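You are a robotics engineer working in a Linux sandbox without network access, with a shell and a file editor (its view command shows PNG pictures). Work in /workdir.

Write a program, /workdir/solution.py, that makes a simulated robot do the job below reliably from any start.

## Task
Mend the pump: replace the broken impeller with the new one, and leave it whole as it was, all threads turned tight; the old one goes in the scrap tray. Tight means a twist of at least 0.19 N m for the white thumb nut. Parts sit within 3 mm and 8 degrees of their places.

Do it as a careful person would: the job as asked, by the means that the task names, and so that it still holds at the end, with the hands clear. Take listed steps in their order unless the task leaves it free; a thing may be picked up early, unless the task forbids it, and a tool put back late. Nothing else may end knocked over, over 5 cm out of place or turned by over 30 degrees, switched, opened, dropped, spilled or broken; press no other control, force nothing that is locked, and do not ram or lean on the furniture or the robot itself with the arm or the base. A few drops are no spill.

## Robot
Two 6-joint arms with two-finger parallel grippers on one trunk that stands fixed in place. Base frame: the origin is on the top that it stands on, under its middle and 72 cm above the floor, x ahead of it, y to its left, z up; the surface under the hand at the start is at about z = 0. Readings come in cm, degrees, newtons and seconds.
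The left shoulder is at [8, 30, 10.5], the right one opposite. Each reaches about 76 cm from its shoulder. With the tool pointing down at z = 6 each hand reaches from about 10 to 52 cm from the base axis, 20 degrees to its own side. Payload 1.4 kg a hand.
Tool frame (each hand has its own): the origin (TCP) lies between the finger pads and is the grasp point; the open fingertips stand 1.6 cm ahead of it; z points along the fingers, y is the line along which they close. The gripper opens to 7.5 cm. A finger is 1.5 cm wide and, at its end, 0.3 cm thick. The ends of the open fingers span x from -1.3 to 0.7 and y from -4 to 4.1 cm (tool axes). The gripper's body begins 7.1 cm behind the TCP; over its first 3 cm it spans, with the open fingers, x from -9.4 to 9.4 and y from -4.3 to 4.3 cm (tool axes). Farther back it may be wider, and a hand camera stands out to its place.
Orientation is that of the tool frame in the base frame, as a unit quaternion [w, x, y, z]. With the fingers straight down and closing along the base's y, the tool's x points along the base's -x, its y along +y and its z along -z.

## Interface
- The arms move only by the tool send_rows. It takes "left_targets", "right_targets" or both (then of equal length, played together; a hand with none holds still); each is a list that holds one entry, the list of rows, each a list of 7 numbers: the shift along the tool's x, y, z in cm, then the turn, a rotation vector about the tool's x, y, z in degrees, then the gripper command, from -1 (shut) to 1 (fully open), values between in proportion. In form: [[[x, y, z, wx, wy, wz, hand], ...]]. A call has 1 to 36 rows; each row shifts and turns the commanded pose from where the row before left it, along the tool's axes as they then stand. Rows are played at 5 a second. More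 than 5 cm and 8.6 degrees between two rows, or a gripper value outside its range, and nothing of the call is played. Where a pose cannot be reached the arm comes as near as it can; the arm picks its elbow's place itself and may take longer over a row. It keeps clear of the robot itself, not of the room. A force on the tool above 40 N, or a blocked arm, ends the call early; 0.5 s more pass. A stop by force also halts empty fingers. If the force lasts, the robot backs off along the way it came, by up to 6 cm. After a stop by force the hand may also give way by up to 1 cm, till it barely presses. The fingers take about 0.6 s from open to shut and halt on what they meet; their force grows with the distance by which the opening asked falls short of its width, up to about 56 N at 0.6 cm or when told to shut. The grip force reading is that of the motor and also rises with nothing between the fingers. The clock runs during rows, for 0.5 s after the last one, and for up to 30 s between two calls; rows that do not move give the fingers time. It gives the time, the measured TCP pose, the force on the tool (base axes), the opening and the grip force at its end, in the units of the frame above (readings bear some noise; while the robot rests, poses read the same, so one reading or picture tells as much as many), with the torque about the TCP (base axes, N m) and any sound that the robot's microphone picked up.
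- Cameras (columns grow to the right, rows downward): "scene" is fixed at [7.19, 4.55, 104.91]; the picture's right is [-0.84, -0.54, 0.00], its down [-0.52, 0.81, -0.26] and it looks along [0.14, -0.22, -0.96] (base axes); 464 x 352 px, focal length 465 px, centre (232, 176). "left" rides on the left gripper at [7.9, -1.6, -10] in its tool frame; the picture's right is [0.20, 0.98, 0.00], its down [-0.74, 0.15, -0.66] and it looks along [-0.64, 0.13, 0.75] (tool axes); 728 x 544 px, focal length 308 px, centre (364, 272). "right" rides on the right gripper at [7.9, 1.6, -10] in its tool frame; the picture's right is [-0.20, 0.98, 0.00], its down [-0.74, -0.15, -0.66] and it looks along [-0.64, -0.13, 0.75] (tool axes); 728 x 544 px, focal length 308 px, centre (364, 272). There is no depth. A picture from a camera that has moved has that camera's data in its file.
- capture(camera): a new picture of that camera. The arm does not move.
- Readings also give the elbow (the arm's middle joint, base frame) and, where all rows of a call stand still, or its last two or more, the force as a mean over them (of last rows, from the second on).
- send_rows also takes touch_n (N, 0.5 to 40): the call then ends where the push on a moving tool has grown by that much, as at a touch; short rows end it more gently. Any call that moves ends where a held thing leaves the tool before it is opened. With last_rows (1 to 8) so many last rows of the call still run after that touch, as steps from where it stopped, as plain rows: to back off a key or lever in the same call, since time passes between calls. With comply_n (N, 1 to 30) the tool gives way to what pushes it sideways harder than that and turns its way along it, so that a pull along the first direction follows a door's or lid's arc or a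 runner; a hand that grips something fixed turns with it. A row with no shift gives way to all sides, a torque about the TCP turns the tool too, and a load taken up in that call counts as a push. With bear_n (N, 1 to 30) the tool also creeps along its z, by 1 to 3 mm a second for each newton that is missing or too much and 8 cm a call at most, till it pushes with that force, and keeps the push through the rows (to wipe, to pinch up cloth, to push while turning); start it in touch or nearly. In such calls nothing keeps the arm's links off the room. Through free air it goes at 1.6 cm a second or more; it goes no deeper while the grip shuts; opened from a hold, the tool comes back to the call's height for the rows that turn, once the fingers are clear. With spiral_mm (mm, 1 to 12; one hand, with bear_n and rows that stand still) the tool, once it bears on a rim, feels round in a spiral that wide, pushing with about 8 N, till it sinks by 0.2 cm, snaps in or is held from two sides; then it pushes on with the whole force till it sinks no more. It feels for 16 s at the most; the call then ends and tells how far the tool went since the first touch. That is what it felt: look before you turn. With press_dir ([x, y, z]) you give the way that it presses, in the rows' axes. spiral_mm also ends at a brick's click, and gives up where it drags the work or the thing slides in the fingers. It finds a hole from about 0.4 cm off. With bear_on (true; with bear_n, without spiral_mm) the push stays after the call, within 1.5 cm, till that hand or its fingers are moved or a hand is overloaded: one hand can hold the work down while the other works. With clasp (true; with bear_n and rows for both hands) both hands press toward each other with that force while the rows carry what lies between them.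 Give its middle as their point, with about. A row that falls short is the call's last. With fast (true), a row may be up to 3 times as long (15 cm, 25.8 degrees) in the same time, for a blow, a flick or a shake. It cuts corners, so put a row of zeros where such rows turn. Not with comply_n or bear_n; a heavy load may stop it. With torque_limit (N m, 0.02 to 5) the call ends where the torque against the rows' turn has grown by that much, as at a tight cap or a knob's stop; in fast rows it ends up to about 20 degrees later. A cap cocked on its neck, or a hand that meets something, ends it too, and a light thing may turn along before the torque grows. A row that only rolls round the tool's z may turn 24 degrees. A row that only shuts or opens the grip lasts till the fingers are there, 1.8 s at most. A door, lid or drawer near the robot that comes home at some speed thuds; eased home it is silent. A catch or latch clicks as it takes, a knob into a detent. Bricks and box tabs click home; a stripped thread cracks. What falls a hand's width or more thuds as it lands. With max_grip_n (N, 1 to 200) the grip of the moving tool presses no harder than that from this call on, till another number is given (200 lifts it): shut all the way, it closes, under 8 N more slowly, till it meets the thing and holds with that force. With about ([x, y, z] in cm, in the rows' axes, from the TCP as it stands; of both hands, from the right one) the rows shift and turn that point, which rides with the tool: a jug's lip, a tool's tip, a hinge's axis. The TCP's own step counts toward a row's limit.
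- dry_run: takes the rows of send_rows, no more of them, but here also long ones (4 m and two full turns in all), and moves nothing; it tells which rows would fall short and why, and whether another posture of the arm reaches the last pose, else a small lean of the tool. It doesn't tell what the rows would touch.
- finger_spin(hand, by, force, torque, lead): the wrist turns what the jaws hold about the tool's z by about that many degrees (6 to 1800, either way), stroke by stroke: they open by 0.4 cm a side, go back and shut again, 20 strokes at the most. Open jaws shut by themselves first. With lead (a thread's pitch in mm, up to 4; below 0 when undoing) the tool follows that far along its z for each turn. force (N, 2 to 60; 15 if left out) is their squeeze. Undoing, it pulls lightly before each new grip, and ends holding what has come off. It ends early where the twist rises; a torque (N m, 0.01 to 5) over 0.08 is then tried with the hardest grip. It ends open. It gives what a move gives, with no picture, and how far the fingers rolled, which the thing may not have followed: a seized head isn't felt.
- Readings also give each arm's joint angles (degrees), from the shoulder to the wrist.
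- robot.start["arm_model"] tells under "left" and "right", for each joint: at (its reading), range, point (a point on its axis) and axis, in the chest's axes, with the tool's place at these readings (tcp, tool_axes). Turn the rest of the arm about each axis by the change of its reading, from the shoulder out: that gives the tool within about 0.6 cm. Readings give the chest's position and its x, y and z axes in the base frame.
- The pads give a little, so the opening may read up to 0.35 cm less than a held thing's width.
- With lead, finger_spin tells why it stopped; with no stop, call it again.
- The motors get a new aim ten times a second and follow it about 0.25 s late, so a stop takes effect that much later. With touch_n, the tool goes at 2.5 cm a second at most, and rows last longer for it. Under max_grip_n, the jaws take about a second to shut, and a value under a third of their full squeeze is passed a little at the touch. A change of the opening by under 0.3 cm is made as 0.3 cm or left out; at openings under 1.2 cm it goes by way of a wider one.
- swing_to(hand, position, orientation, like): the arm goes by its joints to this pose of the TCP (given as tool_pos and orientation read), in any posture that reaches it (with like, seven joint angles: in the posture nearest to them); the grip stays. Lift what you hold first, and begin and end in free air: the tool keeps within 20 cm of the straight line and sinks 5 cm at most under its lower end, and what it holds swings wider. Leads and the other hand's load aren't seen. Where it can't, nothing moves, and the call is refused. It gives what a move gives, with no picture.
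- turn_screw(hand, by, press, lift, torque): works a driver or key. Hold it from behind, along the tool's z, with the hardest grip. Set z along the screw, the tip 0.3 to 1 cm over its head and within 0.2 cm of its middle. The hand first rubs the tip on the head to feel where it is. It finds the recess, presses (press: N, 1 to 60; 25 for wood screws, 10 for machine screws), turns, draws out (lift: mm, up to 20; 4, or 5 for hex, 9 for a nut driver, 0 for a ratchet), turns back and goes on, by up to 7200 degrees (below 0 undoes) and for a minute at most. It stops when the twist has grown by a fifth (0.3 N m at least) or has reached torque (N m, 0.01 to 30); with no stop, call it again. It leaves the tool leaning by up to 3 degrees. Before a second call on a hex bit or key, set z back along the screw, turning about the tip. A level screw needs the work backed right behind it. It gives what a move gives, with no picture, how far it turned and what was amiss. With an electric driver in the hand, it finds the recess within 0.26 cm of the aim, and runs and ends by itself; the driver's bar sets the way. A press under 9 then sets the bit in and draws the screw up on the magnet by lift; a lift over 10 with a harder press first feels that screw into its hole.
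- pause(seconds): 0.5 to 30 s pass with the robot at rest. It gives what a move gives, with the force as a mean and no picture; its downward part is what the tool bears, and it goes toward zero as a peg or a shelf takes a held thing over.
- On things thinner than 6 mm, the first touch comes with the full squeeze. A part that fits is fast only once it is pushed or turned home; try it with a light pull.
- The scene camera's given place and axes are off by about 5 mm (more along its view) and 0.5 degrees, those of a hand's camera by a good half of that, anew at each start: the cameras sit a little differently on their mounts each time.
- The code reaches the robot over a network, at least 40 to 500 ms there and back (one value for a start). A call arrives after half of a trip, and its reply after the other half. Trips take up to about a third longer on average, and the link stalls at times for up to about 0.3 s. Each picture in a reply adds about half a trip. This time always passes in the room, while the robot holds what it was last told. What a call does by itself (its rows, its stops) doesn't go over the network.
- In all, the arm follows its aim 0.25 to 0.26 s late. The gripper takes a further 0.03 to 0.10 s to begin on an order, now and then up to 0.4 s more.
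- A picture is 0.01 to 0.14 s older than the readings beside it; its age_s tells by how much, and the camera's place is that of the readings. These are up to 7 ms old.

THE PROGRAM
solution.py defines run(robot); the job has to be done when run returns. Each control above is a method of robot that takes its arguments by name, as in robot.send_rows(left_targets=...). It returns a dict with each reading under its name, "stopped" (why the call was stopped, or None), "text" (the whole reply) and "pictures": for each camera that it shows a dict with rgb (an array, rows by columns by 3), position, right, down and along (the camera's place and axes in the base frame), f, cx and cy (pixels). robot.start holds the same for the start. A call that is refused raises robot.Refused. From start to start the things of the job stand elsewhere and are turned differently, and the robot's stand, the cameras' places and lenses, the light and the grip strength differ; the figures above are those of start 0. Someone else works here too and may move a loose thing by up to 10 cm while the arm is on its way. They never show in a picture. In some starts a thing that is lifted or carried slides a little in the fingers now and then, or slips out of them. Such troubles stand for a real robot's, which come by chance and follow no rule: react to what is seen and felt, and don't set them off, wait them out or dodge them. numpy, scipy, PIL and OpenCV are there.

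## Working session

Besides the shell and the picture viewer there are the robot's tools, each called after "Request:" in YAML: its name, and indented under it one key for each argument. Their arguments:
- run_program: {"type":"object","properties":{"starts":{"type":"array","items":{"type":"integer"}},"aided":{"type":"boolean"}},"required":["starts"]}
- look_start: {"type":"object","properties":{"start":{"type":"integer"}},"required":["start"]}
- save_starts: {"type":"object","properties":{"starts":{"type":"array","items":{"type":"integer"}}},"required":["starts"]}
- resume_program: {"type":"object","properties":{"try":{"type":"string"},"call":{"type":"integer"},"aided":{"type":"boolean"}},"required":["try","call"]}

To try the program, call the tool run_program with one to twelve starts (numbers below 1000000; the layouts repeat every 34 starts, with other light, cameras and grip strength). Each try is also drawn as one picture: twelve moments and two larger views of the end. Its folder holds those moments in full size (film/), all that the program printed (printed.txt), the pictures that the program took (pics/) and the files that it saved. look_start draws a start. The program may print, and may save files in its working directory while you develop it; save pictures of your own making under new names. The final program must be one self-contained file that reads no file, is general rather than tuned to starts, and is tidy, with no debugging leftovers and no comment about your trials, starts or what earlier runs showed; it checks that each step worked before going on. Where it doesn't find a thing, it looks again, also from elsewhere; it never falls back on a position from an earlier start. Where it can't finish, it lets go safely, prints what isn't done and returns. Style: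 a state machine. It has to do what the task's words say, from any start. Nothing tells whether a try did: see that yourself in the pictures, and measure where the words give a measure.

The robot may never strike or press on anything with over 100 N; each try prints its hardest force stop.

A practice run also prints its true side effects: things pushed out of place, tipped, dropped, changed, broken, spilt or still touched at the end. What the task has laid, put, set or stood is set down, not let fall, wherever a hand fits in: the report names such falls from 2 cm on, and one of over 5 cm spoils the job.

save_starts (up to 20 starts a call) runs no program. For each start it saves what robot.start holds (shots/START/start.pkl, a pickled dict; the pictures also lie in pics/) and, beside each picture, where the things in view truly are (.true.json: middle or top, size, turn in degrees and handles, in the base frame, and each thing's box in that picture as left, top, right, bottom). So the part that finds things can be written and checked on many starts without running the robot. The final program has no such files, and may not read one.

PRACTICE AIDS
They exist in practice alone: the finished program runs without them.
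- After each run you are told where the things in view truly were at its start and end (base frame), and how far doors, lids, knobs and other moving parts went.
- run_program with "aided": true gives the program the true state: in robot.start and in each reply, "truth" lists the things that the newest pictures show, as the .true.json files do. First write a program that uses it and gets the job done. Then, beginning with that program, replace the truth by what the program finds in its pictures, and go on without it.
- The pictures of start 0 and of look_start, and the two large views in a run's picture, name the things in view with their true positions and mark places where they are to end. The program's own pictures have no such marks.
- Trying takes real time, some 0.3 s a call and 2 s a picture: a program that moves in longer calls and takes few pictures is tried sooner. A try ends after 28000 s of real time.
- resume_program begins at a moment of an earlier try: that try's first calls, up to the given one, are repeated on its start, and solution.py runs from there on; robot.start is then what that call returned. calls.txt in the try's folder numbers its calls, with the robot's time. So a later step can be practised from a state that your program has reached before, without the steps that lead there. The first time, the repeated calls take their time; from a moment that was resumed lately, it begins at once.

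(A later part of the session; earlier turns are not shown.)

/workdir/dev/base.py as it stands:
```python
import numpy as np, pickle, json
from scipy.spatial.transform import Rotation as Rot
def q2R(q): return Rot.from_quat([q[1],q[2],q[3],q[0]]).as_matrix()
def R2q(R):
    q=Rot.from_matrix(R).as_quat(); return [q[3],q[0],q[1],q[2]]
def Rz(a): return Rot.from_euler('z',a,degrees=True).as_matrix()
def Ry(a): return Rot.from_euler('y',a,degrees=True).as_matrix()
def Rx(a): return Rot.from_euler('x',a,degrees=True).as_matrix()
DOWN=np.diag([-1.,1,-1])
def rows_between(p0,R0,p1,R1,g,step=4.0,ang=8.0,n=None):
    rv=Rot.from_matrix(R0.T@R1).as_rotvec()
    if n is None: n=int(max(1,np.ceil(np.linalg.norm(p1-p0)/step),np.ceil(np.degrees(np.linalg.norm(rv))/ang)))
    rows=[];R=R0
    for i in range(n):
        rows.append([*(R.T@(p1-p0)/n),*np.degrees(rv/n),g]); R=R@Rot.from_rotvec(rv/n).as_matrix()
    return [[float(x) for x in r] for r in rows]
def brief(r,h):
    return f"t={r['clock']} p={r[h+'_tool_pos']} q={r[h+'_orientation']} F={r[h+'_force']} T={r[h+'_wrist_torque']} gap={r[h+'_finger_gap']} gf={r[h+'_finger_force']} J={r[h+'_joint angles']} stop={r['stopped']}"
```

Request:
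run_program:
  starts: [0]
  aided: true

```text
start 0: the program ran to its end; ended at 19 s after 17 calls; force stops 0; side effects: none; picture: runs/004_start0/film.png
truly, at the start (base frame, cm): drain pump body middle [21.7, -16.0, 5.2], turned -35.0 degrees; new impeller middle [24.2, 13.2, 1.9], turned -74.0 degrees; grey pump cover middle [22.3, -15.1, 10.0], turned -35.0 degrees; orange shaft cap middle [21.7, -16.0, 10.3], turned -35.0 degrees; white thumb nut middle [24.8, -11.6, 9.2], turned -35.0 degrees; white thumb nut middle [16.3, -15.5, 9.2], turned -35.0 degrees; white thumb nut middle [23.9, -20.9, 9.2], turned -35.0 degrees; scrap tray middle [22.7, -38.0, 1.3], turned -75.0 degrees; pump leaflet middle [58.2, -14.3, 13.3], turned -92.0 degrees; blue spares tray middle [24.2, 13.2, 0.6], turned -74.0 degrees
truly, at the end (base frame, cm): drain pump body middle [21.7, -16.0, 5.2], turned -35.0 degrees; new impeller middle [24.2, 13.2, 1.9], turned -74.0 degrees; grey pump cover middle [22.3, -15.1, 10.0], turned -35.0 degrees; orange shaft cap middle [21.7, -16.0, 10.3], turned -35.0 degrees; white thumb nut middle [24.8, -11.6, 9.2], turned -35.0 degrees; white thumb nut middle [16.3, -15.5, 9.2], turned -35.0 degrees; white thumb nut middle [23.9, -20.9, 9.2], turned -35.0 degrees; broken impeller middle [21.7, -16.0, 8.0], turned -35.0 degrees; scrap tray top [22.7, -38.0, 0.4], turned -75.0 degrees; blue spares tray middle [24.2, 13.2, 0.6], turned -74.0 degrees; scrap tray middle [22.7, -38.0, 1.3], turned -75.0 degrees; pump leaflet middle [58.2, -14.3, 13.3], turned -92.0 degrees
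 0.0, 0.0], [0.0, 1.0, 0.0], [0.0, 0.0, 1.0]]
dict_keys(['stopped', 'text', 'clock', 'left_tool_pos', 'left_orientation', 'left_force', 'left_wrist_torque', 'left_finger_gap', 'left_finger_force', 'left_joint angles', 'left_elbow', 'right_tool_pos', 'right_orientation', 'right_force', 'right_wrist_torque', 'right_finger_gap', 'right_finger_force', 'right_joint angles', 'right_elbow', 'right hand out of reach, approached as far as the arm can', "right joints allow a turn about the tool's z of", 'chest position', 'chest axes', 'truth', 'pictures'])
want [42, -22, 33] [0.383 0.    0.924 0.   ]
t=2.9 p=[41.41, -21.77, 33.0] q=[0.364, -0.01, 0.931, 0.004] F=[0.0, -0.1, -1.8] T=[-0.01, 0.08, 0.0] gap=7.5 gf=0.0 J=[16.5, 6.4, 0.0, 55.1, 76.8, 100.3, 11.3] stop=None []
want [42, -8, 33] [0.383 0.    0.924 0.   ]
t=4.8 p=[42.82, -7.84, 33.5] q=[0.404, 0.003, 0.915, 0.01] F=[-1.7, -0.8, -0.9] T=[0.03, -0.02, 0.05] gap=7.5 gf=0.1 J=[38.5, 28.6, 0.0, 23.3, 86.9, 116.6, 28.6] stop=None []
taken
dict_keys(['stopped', 'text', 'taken', 'truth', 'pictures'])
want [32, -16, 28] [0. 0. 1. 0.]
t=6.2 p=[42.57, -8.2, 33.32] q=[0.4, 0.007, 0.916, 0.001] F=[-1.9, -2.3, -2.1] T=[0.05, 0.0, 0.05] gap=7.5 gf=0.0 J=[38.5, 28.8, 0.0, 22.9, 88.2, 117.4, 29.3] stop=None []
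want [25, -16, 22] [0. 0. 1. 0.]
t=7.7 p=[39.38, -10.14, 31.0] q=[0.337, 0.004, 0.941, -0.008] F=[-2.5, -0.6, -2.5] T=[-0.04, -0.01, 0.0] gap=7.5 gf=0.1 J=[37.5, 19.9, 0.0, 39.8, 87.8, 113.6, 31.1] stop=None []
want [21.7, -16, 17] [0. 0. 1. 0.]
t=10.3 p=[21.54, -15.78, 16.96] q=[0.002, 0.002, 1.0, 0.001] F=[1.2, 1.4, 1.8] T=[-0.06, 0.01, 0.05] gap=7.5 gf=0.0 J=[35.4, -5.4, 0.0, 99.5, 85.6, 90.0, 35.7] stop=None []
want [21.7, -16, 17] [ 0.    -0.643  0.766  0.   ]
t=13.6 p=[21.86, -15.64, 16.8] q=[0.003, -0.631, 0.775, 0.005] F=[2.1, 1.9, 2.0] T=[-0.05, 0.03, -0.02] gap=7.5 gf=0.0 J=[47.8, -4.3, 0.0, 98.8, 85.1, 89.5, -30.5] stop=None []
want [21.7, -16, 17] [ 0.     0.906 -0.423  0.   ]
t=16.3 p=[21.72, -15.84, 16.97] q=[-0.006, 0.908, -0.418, -0.002] F=[1.0, 0.4, 0.4] T=[0.09, 0.0, -0.03] gap=7.5 gf=0.0 J=[53.4, -11.6, 0.0, 104.7, 86.3, 89.6, -77.1] stop=None []
t=17.6 p=[21.73, -15.82, 16.95] q=[-0.004, 0.911, -0.413, -0.003] F=[0.0, -2.4, -0.7] T=[0.02, -0.03, 0.0] gap=7.5 gf=0.1 J=[53.4, -11.5, 0.0, 104.6, 86.5, 89.6, -77.8] stop=None
t=18.6 p=[21.73, -15.82, 16.95] q=[-0.004, 0.911, -0.413, -0.003] F=[-0.9, -2.2, -1.6] T=[0.02, 0.0, -0.02] gap=7.5 gf=0.1 J=[53.4, -11.5, 0.0, 104.6, 86.5, 89.6, -77.8] stop=None
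```

```bash
cd /workdir; ls -R runs/004_start0 | head -70; cat runs/004_start0/calls.txt; head -c 3500 runs/004_start0/printed.txt
```

```text
runs/004_start0:
calls.txt
film
film.png
pics
printed.txt
solution.py

runs/004_start0/film:
00_0s.png
01_0s.png
02_5s.png
03_5s.png
04_5s.png
05_10s.png
06_10s.png
07_16s.png
08_16s.png
09_16s.png
10_19s.png
11_19s.png

runs/004_start0/pics:
000_left.json
000_left.png
000_right.json
000_right.png
000_scene.json
000_scene.png
003_right.json
003_right.png
005_right.json
005_right.png
008_right.json
008_right.png
010_right.json
010_right.png
013_right.json
013_right.png
015_right.json
015_right.png
018_right.json
018_right.png
1 0.9 s send_rows
2 2.9 s send_rows
3 3.1 s capture
4 4.8 s send_rows
5 5.1 s capture
6 6.2 s send_rows
7 6.5 s capture
8 7.7 s send_rows
9 8.0 s capture
10 10.3 s send_rows
11 10.5 s capture
12 13.6 s send_rows
13 13.9 s capture
14 16.3 s send_rows
15 16.6 s capture
16 17.6 s send_rows
17 18.6 s send_rows
dict_keys(['stopped', 'text', 'clock', 'left_tool_pos', 'left_orientation', 'left_force', 'left_wrist_torque', 'left_finger_gap', 'left_finger_force', 'left_joint angles', 'left_elbow', 'right_tool_pos', 'right_orientation', 'right_force', 'right_wrist_torque', 'right_finger_gap', 'right_finger_force', 'right_joint angles', 'right_elbow', 'chest position', 'chest axes', 'truth', 'pictures', 'arm_model'])
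[{'name': 'drain pump body', 'centre': [21.7, -16.0, 5.2], 'size': [17.0, 13.6, 10.3], 'yaw': -35.0, 'tilt': 0, 'foot_top_z': [0.0, 10.3]}, {'name': 'new impeller', 'centre': [24.2, 13.2, 1.9], 'size': [5.8, 5.8, 3.0], 'yaw': -74.0, 'tilt': 0, 'foot_top_z': [0.4, 3.4]}, {'name': 'grey pump cover', 'centre': [22.3, -15.1, 10.0], 'size': [11.8, 10.4, 4.2], 'yaw': -35.0, 'tilt': 0, 'foot_top_z': [7.9, 12.1]}, {'name': 'orange shaft cap', 'centre': [21.7, -16.0, 10.3], 'size': [1.7, 1.7, 1.5], 'yaw': -35.0, 'tilt': 0, 'foot_top_z': [9.5, 11.0]}, {'name': 'white thumb nut', 'centre': [24.8, -11.6, 9.2], 'size': [2.5, 2.5, 1.5], 'yaw': -35.0, 'tilt': 0, 'foot_top_z': [8.5, 10.0]}, {'name': 'white thumb nut', 'centre': [16.3, -15.5, 9.2], 'size': [2.5, 2.5, 1.5], 'yaw': -35.0, 'tilt': 0, 'foot_top_z': [8.5, 10.0]}, {'name': 'white thumb nut', 'centre': [23.9, -20.9, 9.2], 'size': [2.5, 2.5, 1.5], 'yaw': -35.0, 'tilt': 0, 'foot_top_z': [8.5, 10.0]}, {'name': 'scrap tray', 'centre': [22.7, -38.0, 1.3], 'size': [14.0, 14.0, 2.5], 'yaw': -75.0, 'tilt': 0, 'foot_top_z': [0.0, 2.5]}, {'name': 'pump leaflet', 'centre': [58.2, -14.3, 13.3], 'size': [42.0, 19.3, 26.5], 'yaw': -92.0, 'tilt': 0, 'foot_top_z': [0.0, 26.5]}, {'name': 'blue spares tray', 'centre': [24.2, 13.2, 0.6], 'size': [14.0, 14.0, 1.2], 'yaw': -74.0, 'tilt': 0, 'foot_top_z': [0.0, 1.2]}]
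['Refused', 'start']
want [36, -29, 28] [0. 0. 1. 0.]
t=0.9 p=[39.64, -29.56, 15.48] q=[0.01, 0.003, 1.0, 0.004] F=[-0.2, -0.2, -1.6] T=[0.0, -0.06, 0.0] gap=7.5 gf=0.1 J=[0.4, 24.3, 0.0, 67.9, 86.7, 89.5, 0.7] stop=None []
clock: 0.9
left_tool_pos: [39.6, 30.0, 10.8]
left_orientation: [0.474, -0.006, 0.881, 0.001]
left_force: [0.8, 0.2, -0.5]
left_wrist_torque: [-0.01, 0.05, 0.0]
left_finger_gap: 7.5
left_finger_force: 0.1
left_joint angles: [0.2, -22.8, 0.0, 143.0, 3.2, 90.6, 0.7]
left_elbow: [-2.2, 30.01, 34.79]
right_tool_pos: [39.64, -29.56, 15.48]
right_orientation: [0.01, 0.003, 1.0, 0.004]
right_force: [-0.2, -0.2, -1.6]
right_wrist_torque: [0.0, -0.06, 0.0]
right_finger_gap: 7.5
right_finger_force: 0.1
right_joint angles: [0.4, 24.3, 0.0, 67.9, 86.7, 89.5, 0.7]
right_elbow: [18.89, -29.89, 34.6]
right hand out of reach, approached as far as the arm can: row 1 (row 1: joint 4 at its end (1 is at the shoulder); short by 0.9 cm and 0.0 degrees)
right joints allow a turn about the tool's z of: [120.0, -120.0]
chest position: [0.01, 0.01, 10.51]
chest axes: [[1.0, 0.0, 0.0], [0.0, 1.0, 0.0], [0.0, 0.0, 1.0]]
dict_keys(['stopped', 'text', 'clock', 'left_tool_pos', 'left_orientation', 'left_force', 'left_wrist_torque', 'left_finger_gap', 'left_finger_force', 'left_joint angles', 'left_elbow', 'right_tool_pos', 'right_orientation', 'right_force', 'right_wrist_torque', 'right_finger_gap', 'right_finger_force', 'right_joint angles', 'right_elbow', 'right hand out of reach, approached as far as the arm can', "right joints allow a turn about the tool's z of", 'chest position', 'chest axes', 'truth', 'pictures'])
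want [42, -22, 33] [0.383 0.    0.924 0.   ]
t=2.9 p=[41.41, -21.77, 33.0] q=[0.364, -0.01, 0
```

View /workdir/runs/004_start0/pics/005_right.png

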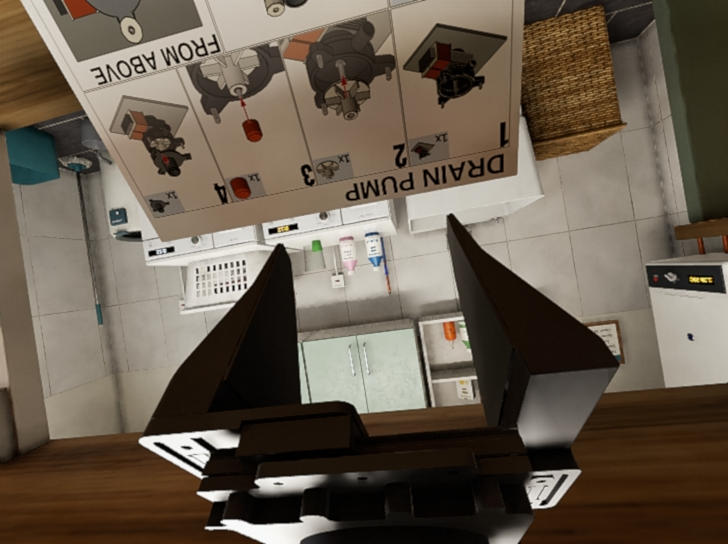

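View /workdir/runs/004_start0/pics/013_right.png

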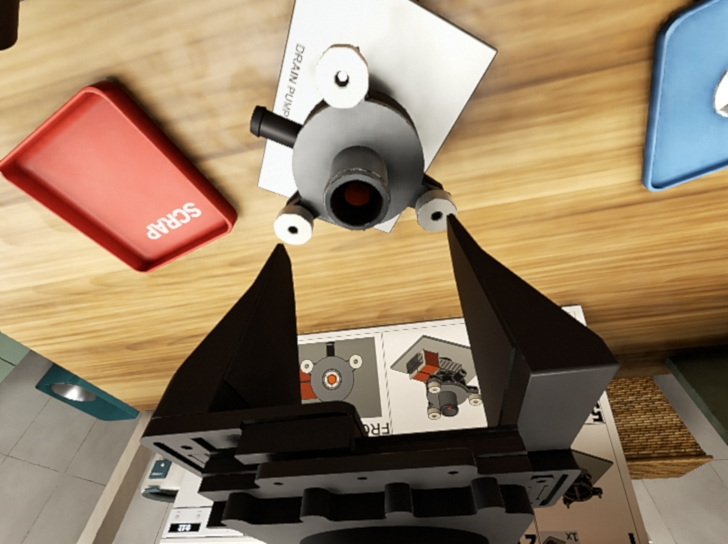

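```bash
cd /workdir; cat > dev/mont.py <<'EOF'
import sys
from PIL import Image, ImageDraw
# usage: mont.py out cols scale  file[:l,t,r,b][:rot] ...
out,cols,sc=sys.argv[1],int(sys.argv[2]),float(sys.argv[3])
ims=[]
for a in sys.argv[4:]:
    p=a.split(':'); im=Image.open(p[0]).convert('RGB')
    if len(p)>1 and p[1]: im=im.crop(tuple(map(int,p[1].split(','))))
    if len(p)>2: im=im.rotate(int(p[2]))
    im=im.resize((int(im.width*sc),int(im.height*sc)),Image.LANCZOS)
    ImageDraw.Draw(im).text((3,3),p[0].split('/')[-1][:14],fill=(255,0,255))
    ims.append(im)
w=max(i.width for i in ims);h=max(i.height for i in ims)
W=Image.new('RGB',(w*cols,h*((len(ims)+cols-1)//cols)))
for j,im in enumerate(ims): W.paste(im,((j%cols)*w,(j//cols)*h))
W.save(out)
EOF
P=runs/004_start0/pics
python3 dev/mont.py pics/a.png 1 3 $P/005_right.png:80,0,530,230:180
python3 dev/mont.py pics/b.png 2 2.5 $P/015_right.png:220,0,520,260 $P/018_right.png:220,0,520,260
```

```text
(no output)
```

View /workdir/pics/a.png

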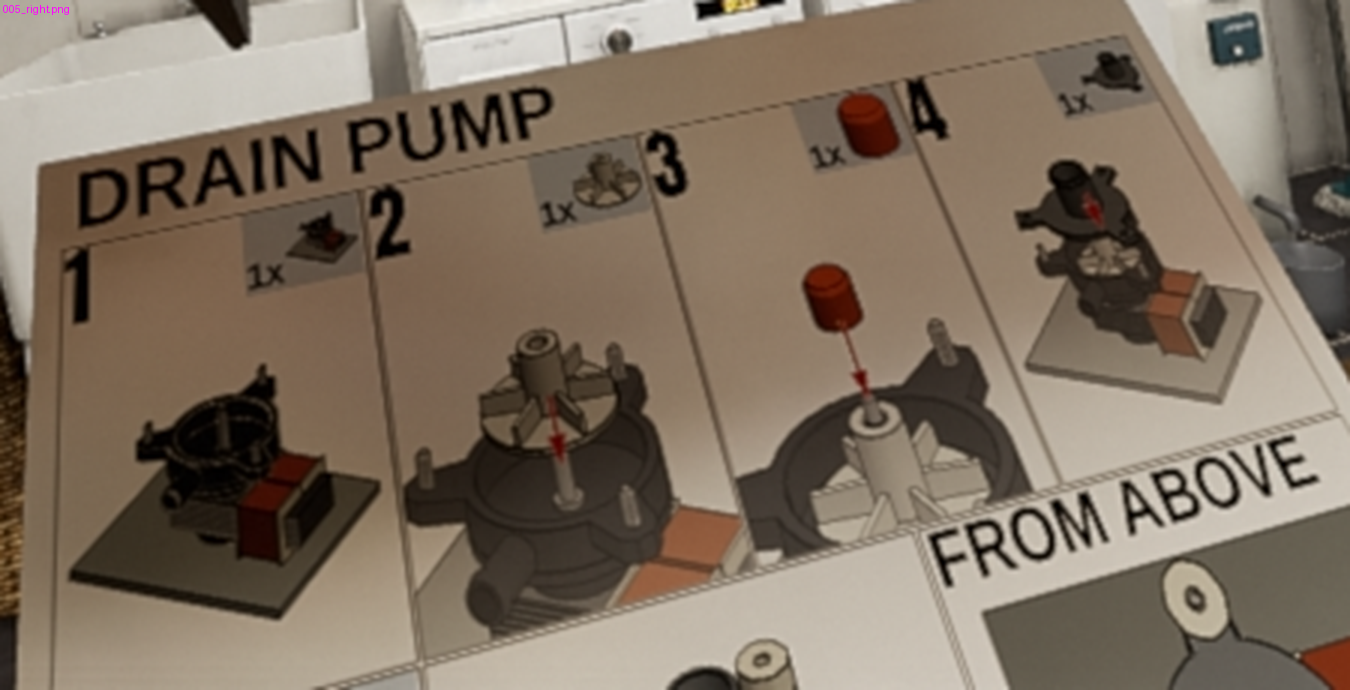

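View /workdir/pics/b.png

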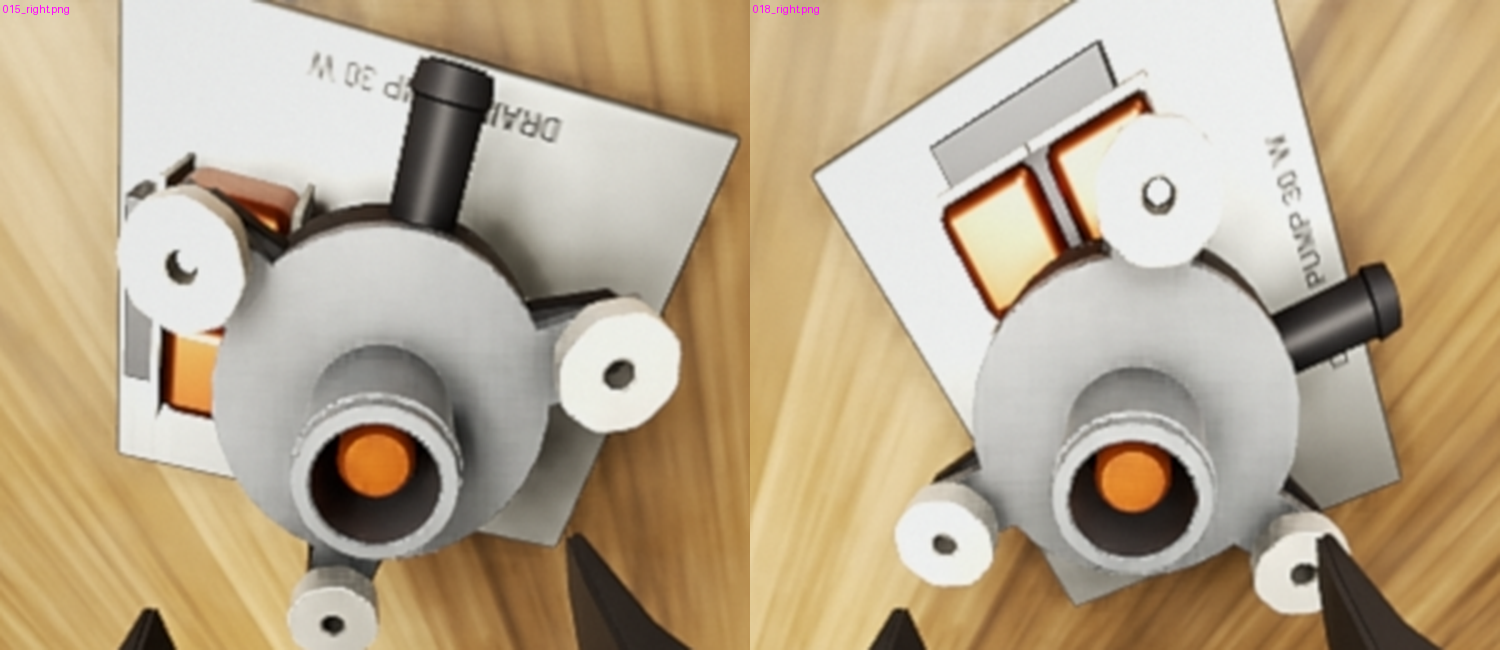

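```bash
cd /workdir; cat dev/base.py > solution.py; cat >> solution.py <<'EOF'
def run(robot):
    s=robot.start
    h='right'
    st={'r':s}; log=[]
    T=[t for t in s['truth'] if t['name']=='drain pump body'][0]
    c=np.array([*T['centre'][:2],0])
    def go(p,R,g=1,cap=True):
        r=st['r']; p0=np.array(r[h+'_tool_pos']);R0=q2R(r[h+'_orientation'])
        rows=rows_between(p0,R0,np.array(p,float),R,g)
        r=robot.send_rows(**{h+'_targets':[rows]}); st['r']=r
        print('want',np.round(p,1),np.round(R2q(R),3)); print(brief(r,h), [k+str(r[k]) for k in r if 'reach' in k])
        if cap:
            q=robot.capture(camera=h); log.append((r,q))
        return r
    go([32,-30,16.5],DOWN,cap=False)
    go(c+[0,0,17],DOWN)
    for a in (-60,0,60,120):
        go(c+[0,0,15],Rz(a)@DOWN)
        go(c+Rz(a)@[3,0,15],Rz(a)@DOWN)
    go(c+[0,0,17],Rz(35)@DOWN,g=0)
    go(c+[0,0,17],Rz(35)@DOWN,g=-0.33)
    go(c+[0,0,17],Rz(35)@DOWN,g=-0.6)
    go(c+[0,0,17],Rz(35)@DOWN,g=-1)
    go(c+Rz(35)@[-3,0,17],Rz(35)@Ry(-30)@DOWN)
    go(c+Rz(35)@[-3,0,16],Rz(35)@Ry(-55)@DOWN)
    go(c+Rz(35)@[-3,0,15],Rz(35)@Ry(-75)@DOWN)
    go(c+[0,0,17],Rz(35)@DOWN)
    pickle.dump(log,open('log.pkl','wb'))
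EOF
```

```text
(no output)
```

Request:
run_program:
  starts: [3]
  aided: true

```text
start 3: the program ran to its end; ended at 33 s after 35 calls; force stops 0; side effects: none; picture: runs/005_start3/film.png
truly, at the start (base frame, cm): drain pump body middle [26.7, -6.6, 5.2], turned -101.0 degrees; new impeller middle [23.9, 23.7, 1.9], turned -91.0 degrees; grey pump cover middle [27.8, -6.8, 10.0], turned -101.0 degrees; orange shaft cap middle [26.7, -6.6, 10.3], turned -101.0 degrees; white thumb nut middle [32.0, -7.6, 9.2], turned -101.0 degrees; white thumb nut middle [24.9, -1.5, 9.2], turned -101.0 degrees; white thumb nut middle [23.2, -10.7, 9.2], turned -101.0 degrees; scrap tray top [22.9, -29.5, 0.4], turned -77.0 degrees; blue spares tray middle [23.9, 23.7, 0.6], turned -91.0 degrees; scrap tray middle [22.9, -29.5, 1.3], turned -77.0 degrees; pump leaflet middle [58.4, -3.6, 13.3], turned -92.0 degrees
truly, at the end (base frame, cm): drain pump body middle [26.7, -6.6, 5.2], turned -101.0 degrees; new impeller middle [23.9, 23.7, 1.9], turned -91.0 degrees; grey pump cover middle [27.8, -6.8, 10.0], turned -101.0 degrees; orange shaft cap middle [26.7, -6.6, 10.3], turned -101.0 degrees; white thumb nut middle [32.0, -7.6, 9.2], turned -101.0 degrees; white thumb nut middle [24.9, -1.5, 9.2], turned -101.0 degrees; white thumb nut middle [23.2, -10.7, 9.2], turned -101.0 degrees; scrap tray top [22.9, -29.5, 0.4], turned -77.0 degrees; blue spares tray middle [23.9, 23.7, 0.6], turned -91.0 degrees; scrap tray middle [22.9, -29.5, 1.3], turned -77.0 degrees; pump leaflet middle [58.4, -3.6, 13.3], turned -92.0 degrees
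.01, 0.05] gap=7.49 gf=0.0 J=[60.3, 15.5, 0.0, 81.1, 83.2, 89.9, -62.0] stop=None []
want [26.7 -6.6 17. ] [ 0.    -0.301  0.954  0.   ]
t=20.6 p=[26.5, -5.82, 16.28] q=[0.003, -0.463, 0.886, 0.002] F=[2.8, 4.1, 2.1] T=[-0.03, 0.04, 0.02] gap=3.69 gf=0.1 J=[50.3, 20.4, 0.0, 71.7, 87.5, 89.9, -4.9] stop=None ['right hand out of reach, approached as far as the arm canrow 9 (row 9: joint 4 at its end (1 is at the shoulder); short by 0.3 cm and 4.0 degrees)']
want [26.7 -6.6 17. ] [ 0.    -0.301  0.954  0.   ]
t=22.2 p=[26.54, -6.41, 16.52] q=[0.003, -0.354, 0.935, 0.003] F=[3.2, 3.4, 2.2] T=[0.0, 0.0, 0.05] gap=2.51 gf=0.0 J=[48.0, 19.3, 0.0, 72.6, 87.5, 89.9, 6.5] stop=None ['right hand out of reach, approached as far as the arm canrow 3 (row 3: joint 4 at its end (1 is at the shoulder); short by 0.5 cm and 7.0 degrees)']
want [26.7 -6.6 17. ] [ 0.    -0.301  0.954  0.   ]
t=23.7 p=[26.52, -6.43, 16.61] q=[0.005, -0.326, 0.946, 0.003] F=[2.6, 3.9, 1.8] T=[0.02, 0.03, 0.03] gap=1.48 gf=0.0 J=[47.6, 19.1, 0.0, 72.8, 87.5, 90.0, 9.6] stop=None ['right hand out of reach, approached as far as the arm canrow 1 (row 1: joint 4 at its end (1 is at the shoulder); short by 0.5 cm and 3.0 degrees)']
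want [26.7 -6.6 17. ] [ 0.    -0.301  0.954  0.   ]
t=24.8 p=[26.58, -6.59, 16.6] q=[0.004, -0.318, 0.948, 0.003] F=[2.9, 2.6, 2.1] T=[0.01, -0.01, 0.02] gap=0.0 gf=40.2 J=[47.2, 18.9, 0.0, 73.0, 87.5, 89.9, 10.1] stop=None ['right hand out of reach, approached as far as the arm canrow 1 (row 1: joint 4 at its end (1 is at the shoulder); short by 0.5 cm and 2.0 degrees)']
want [24.2 -8.3 17. ] [ 0.247 -0.29   0.921  0.078]
t=26.4 p=[23.44, -8.93, 16.88] q=[0.231, -0.296, 0.924, 0.07] F=[0.7, 0.5, 1.9] T=[-0.02, 0.03, 0.06] gap=7.49 gf=0.0 J=[53.2, -14.4, 0.0, 108.6, 59.1, 98.7, 15.7] stop=None []
want [24.2 -8.3 16. ] [ 0.44  -0.267  0.846  0.139]
t=28.1 p=[24.31, -8.21, 15.59] q=[0.438, -0.261, 0.85, 0.137] F=[0.8, 0.8, 1.5] T=[0.01, 0.04, -0.04] gap=7.49 gf=0.2 J=[59.3, -34.4, 0.0, 135.7, 26.7, 110.0, 15.3] stop=None []
want [24.2 -8.3 15. ] [ 0.581 -0.239  0.757  0.183]
t=29.6 p=[24.5, -8.13, 14.67] q=[0.58, -0.242, 0.757, 0.181] F=[1.4, 0.7, 0.7] T=[-0.02, 0.03, 0.01] gap=7.49 gf=0.1 J=[64.6, -47.3, 0.0, 157.7, -3.0, 118.3, 8.0] stop=None []
want [26.7 -6.6 17. ] [ 0.    -0.301  0.954  0.   ]
t=32.5 p=[27.63, -6.08, 18.0] q=[0.049, -0.292, 0.955, 0.016] F=[-2.9, -2.0, -2.0] T=[-0.04, -0.05, -0.05] gap=7.49 gf=0.0 J=[46.8, 17.0, 0.0, 71.6, 85.5, 91.2, 12.7] stop=None []
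```

```bash
cd /workdir; ls runs/005_start3 runs/005_start3/pics | tr '\n' ' '; cut -c1-260 runs/005_start3/printed.txt | head -24; P=runs/005_start3/pics; F=$(ls $P/*_right.png | tail -n +2); python3 dev/mont.py pics/a.png 6 0.75 $(for f in $F; do echo $f:170,0,570,400; done)
```

```text
runs/005_start3: calls.txt film film.png log.pkl pics printed.txt solution.py  runs/005_start3/pics: 000_left.json 000_left.png 000_right.json 000_right.png 000_scene.json 000_scene.png 003_right.json 003_right.png 006_right.json 006_right.png 008_right.json 008_right.png 010_right.json 010_right.png 013_right.json 013_right.png 015_right.json 015_right.png 017_right.json 017_right.png 020_right.json 020_right.png 022_right.json 022_right.png 024_right.json 024_right.png 027_right.json 027_right.png 029_right.json 029_right.png 031_right.json 031_right.png 033_right.json 033_right.png 036_right.json 036_right.png 038_right.json 038_right.png 040_right.json 040_right.png want [ 32.  -30.   16.5] [0. 0. 1. 0.]
t=1.4 p=[32.24, -29.94, 16.56] q=[0.0, 0.005, 1.0, 0.004] F=[3.1, 0.5, 0.7] T=[0.02, -0.02, -0.05] gap=7.49 gf=0.2 J=[-0.2, 8.1, 0.0, 86.7, 85.2, 89.5, 0.4] stop=None []
want [26.7 -6.6 17. ] [0. 0. 1. 0.]
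t=3.3 p=[26.27, -6.71, 16.79] q=[0.002, -0.018, 1.0, 0.004] F=[-2.1, -2.7, -2.8] T=[0.02, 0.01, 0.06] gap=7.49 gf=0.1 J=[43.4, 15.6, 0.0, 77.0, 86.9, 89.7, 41.4] stop=None []
want [26.7 -6.6 15. ] [0.    0.5   0.866 0.   ]
t=5.8 p=[26.34, -6.75, 15.06] q=[-0.003, 0.496, 0.868, -0.014] F=[3.0, 1.6, 1.9] T=[0.01, 0.03, 0.0] gap=7.49 gf=0.1 J=[40.9, 7.4, 0.0, 90.9, 83.3, 90.2, 100.3] stop=None []
want [28.2 -9.2 15. ] [0.    0.5   0.866 0.   ]
t=6.9 p=[28.26, -9.08, 14.96] q=[0.003, 0.521, 0.854, 0.0] F=[3.1, 2.1, 1.8] T=[0.02, 0.04, -0.03] gap=7.49 gf=0.1 J=[35.2, 5.3, 0.0, 93.4, 81.2, 90.3, 98.1] stop=None []
want [26.7 -6.6 15. ] [0. 0. 1. 0.]
t=9.6 p=[26.88, -6.38, 15.13] q=[0.01, 0.01, 1.0, 0.006] F=[-2.9, -3.8, -2.1] T=[0.01, -0.02, -0.03] gap=7.49 gf=0.0 J=[43.1, 15.4, 0.0, 80.9, 82.5, 90.2, 44.3] stop=None []
want [29.7 -6.6 15. ] [0. 0. 1. 0.]
t=10.8 p=[29.94, -6.49, 14.83] q=[0.002, -0.005, 1.0, -0.001] F=[-2.2, -1.8, -1.2] T=[0.03, 0.0, -0.06] gap=7.49 gf=0.0 J=[39.8, 22.0, 0.0, 72.9, 85.0, 90.2, 39.2] stop=None []
want [26.7 -6.6 15. ] [ 0.    -0.5    0.866  0.   ]
t=13.2 p=[26.42, -7.04, 15.03] q=[-0.012, -0.495, 0.869, -0.002] F=[2.6, 3.2, 0.8] T=[-0.05, -0.03, -0.05] gap=7.49 gf=0.0 J=[49.6, 19.1, 0.0, 76.7, 85.6, 89.8, -9.8] stop=None []
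want [28.2 -4.  15. ] [ 0.    -0.5    0.866  0.   ]
t=14.4 p=[28.22, -3.93, 14.85] q=[0.007, -0.512, 0.859, 0.005] F=[-1.8, -3.3, -2.7] T=[-0.04, 0.01, -0.01] gap=7.49 gf=0.0 J=[50.9, 25.4, 0.0, 67.8, 85.7, 89.8, -10.8] stop=None []
want [26.7 -6.6 15. ] [ 0.     0.866 -0.5    0.   ]
t=16.9 p=[26.38, -6.69, 15.13] q=[0.005, 0.862, -0.507, -0.001] F=[0.5, 2.0, 0.6] T=[-0.01, 0.01, -0.04] gap=7.49 gf=0.0 J=[56.0, 13.0, 0.0, 84.3, 83.5, 89.9, -63.1] stop=None []
want [25.2 -4.  15. ] [ 0.     0.866 -0.5    0.   ]
t=18.0 p=[25.27, -4.04, 15.03] q=[-0.002, 0.876, -0.483, -0.001] F=[-1.0, -3.1, -2.1] T=[-0.04, -0.01, 0.05] gap=7.49 gf=0.0 J=[60.3, 15.5, 0.0, 81.1, 83.2, 89.9, -62.0] stop=None []
want [26.7 -6.6 17. ] [ 0.    -0.301  0.954  0.   ]
t=20.6 p=[26.5, -5.82, 16.28] q=[0.003, -0.463, 0.886, 0.002] F=[2.8, 4.1, 2.1] T=[-0.03, 0.04, 0.02] gap=3.69 gf=0.1 J=[50.3, 20.4, 0.0, 71.7, 87.5, 89.9, -4.9] stop=None ['right hand out of reach, approached as far as the arm canrow 9 (row 9: joint 4 at its 
want [26.7 -6.6 17. ] [ 0.    -0.301  0.954  0.   ]
t=22.2 p=[26.54, -6.41, 16.52] q=[0.003, -0.354, 0.935, 0.003] F=[3.2, 3.4, 2.2] T=[0.0, 0.0, 0.05] gap=2.51 gf=0.0 J=[48.0, 19.3, 0.0, 72.6, 87.5, 89.9, 6.5] stop=None ['right hand out of reach, approached as far as the arm canrow 3 (row 3: joint 4 at its end
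```

View /workdir/pics/a.png

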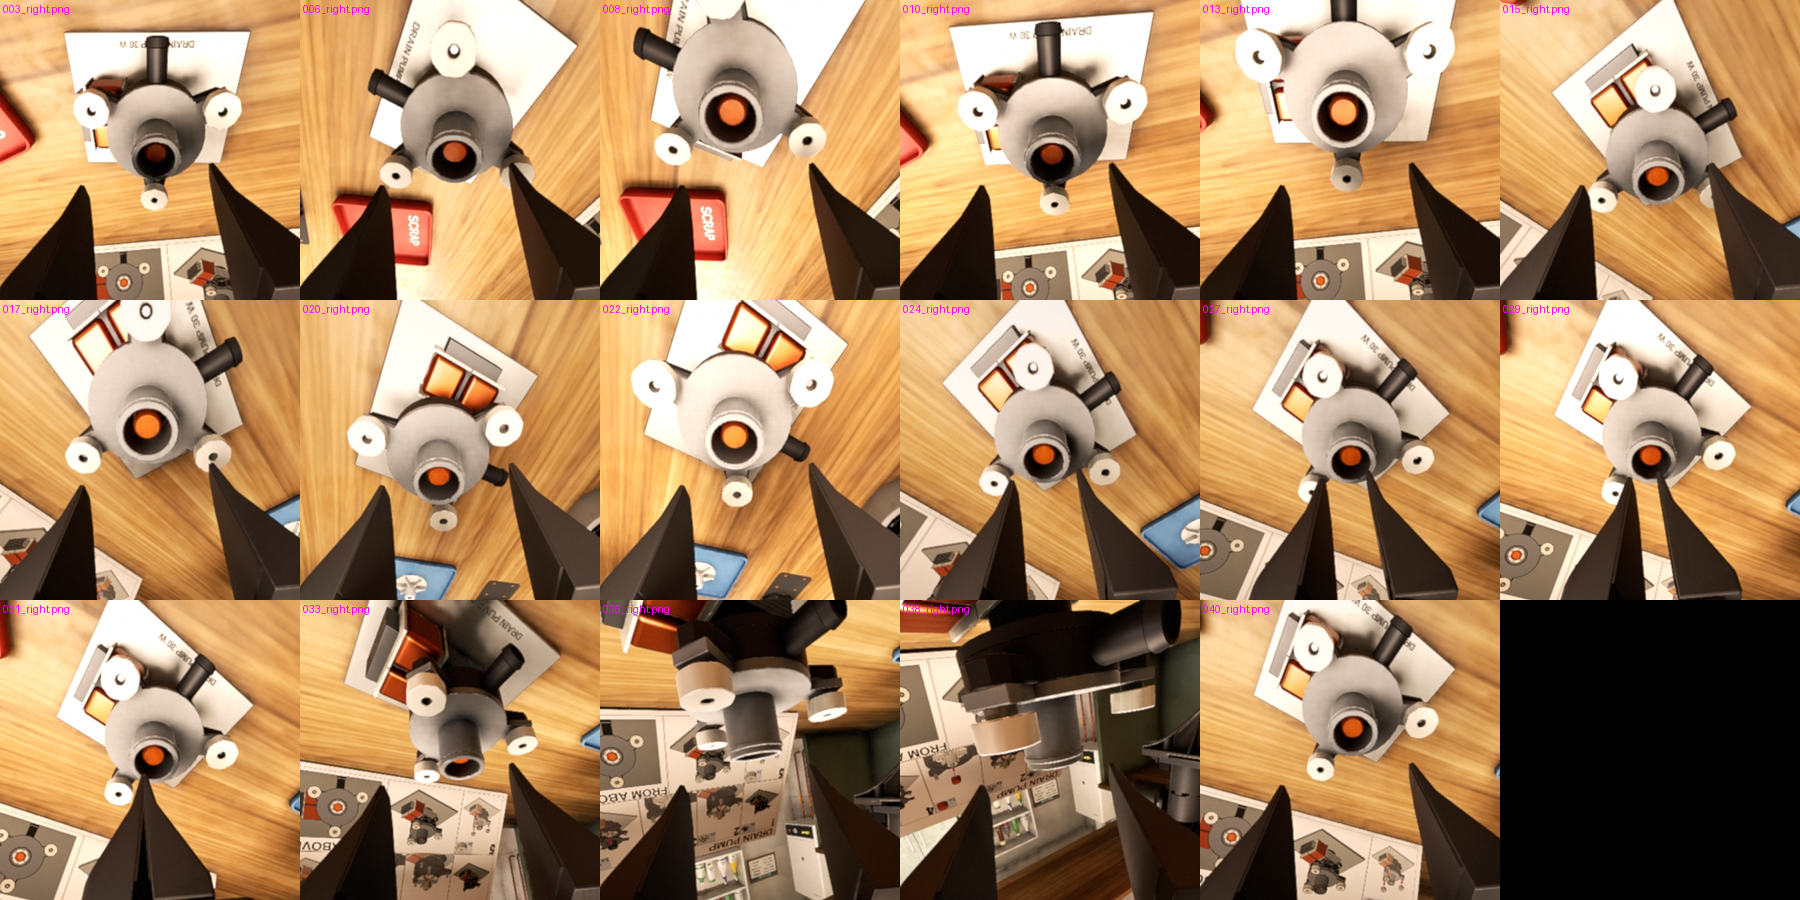

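```bash
cd /workdir; P=runs/005_start3/pics; python3 dev/mont.py pics/a.png 2 2.4 $P/038_right.png:220,0,580,250:180 $P/036_right.png:200,0,560,250:180 $P/033_right.png:200,0,560,250:180 $P/022_right.png:180,30,540,280
```

```text
(no output)
```

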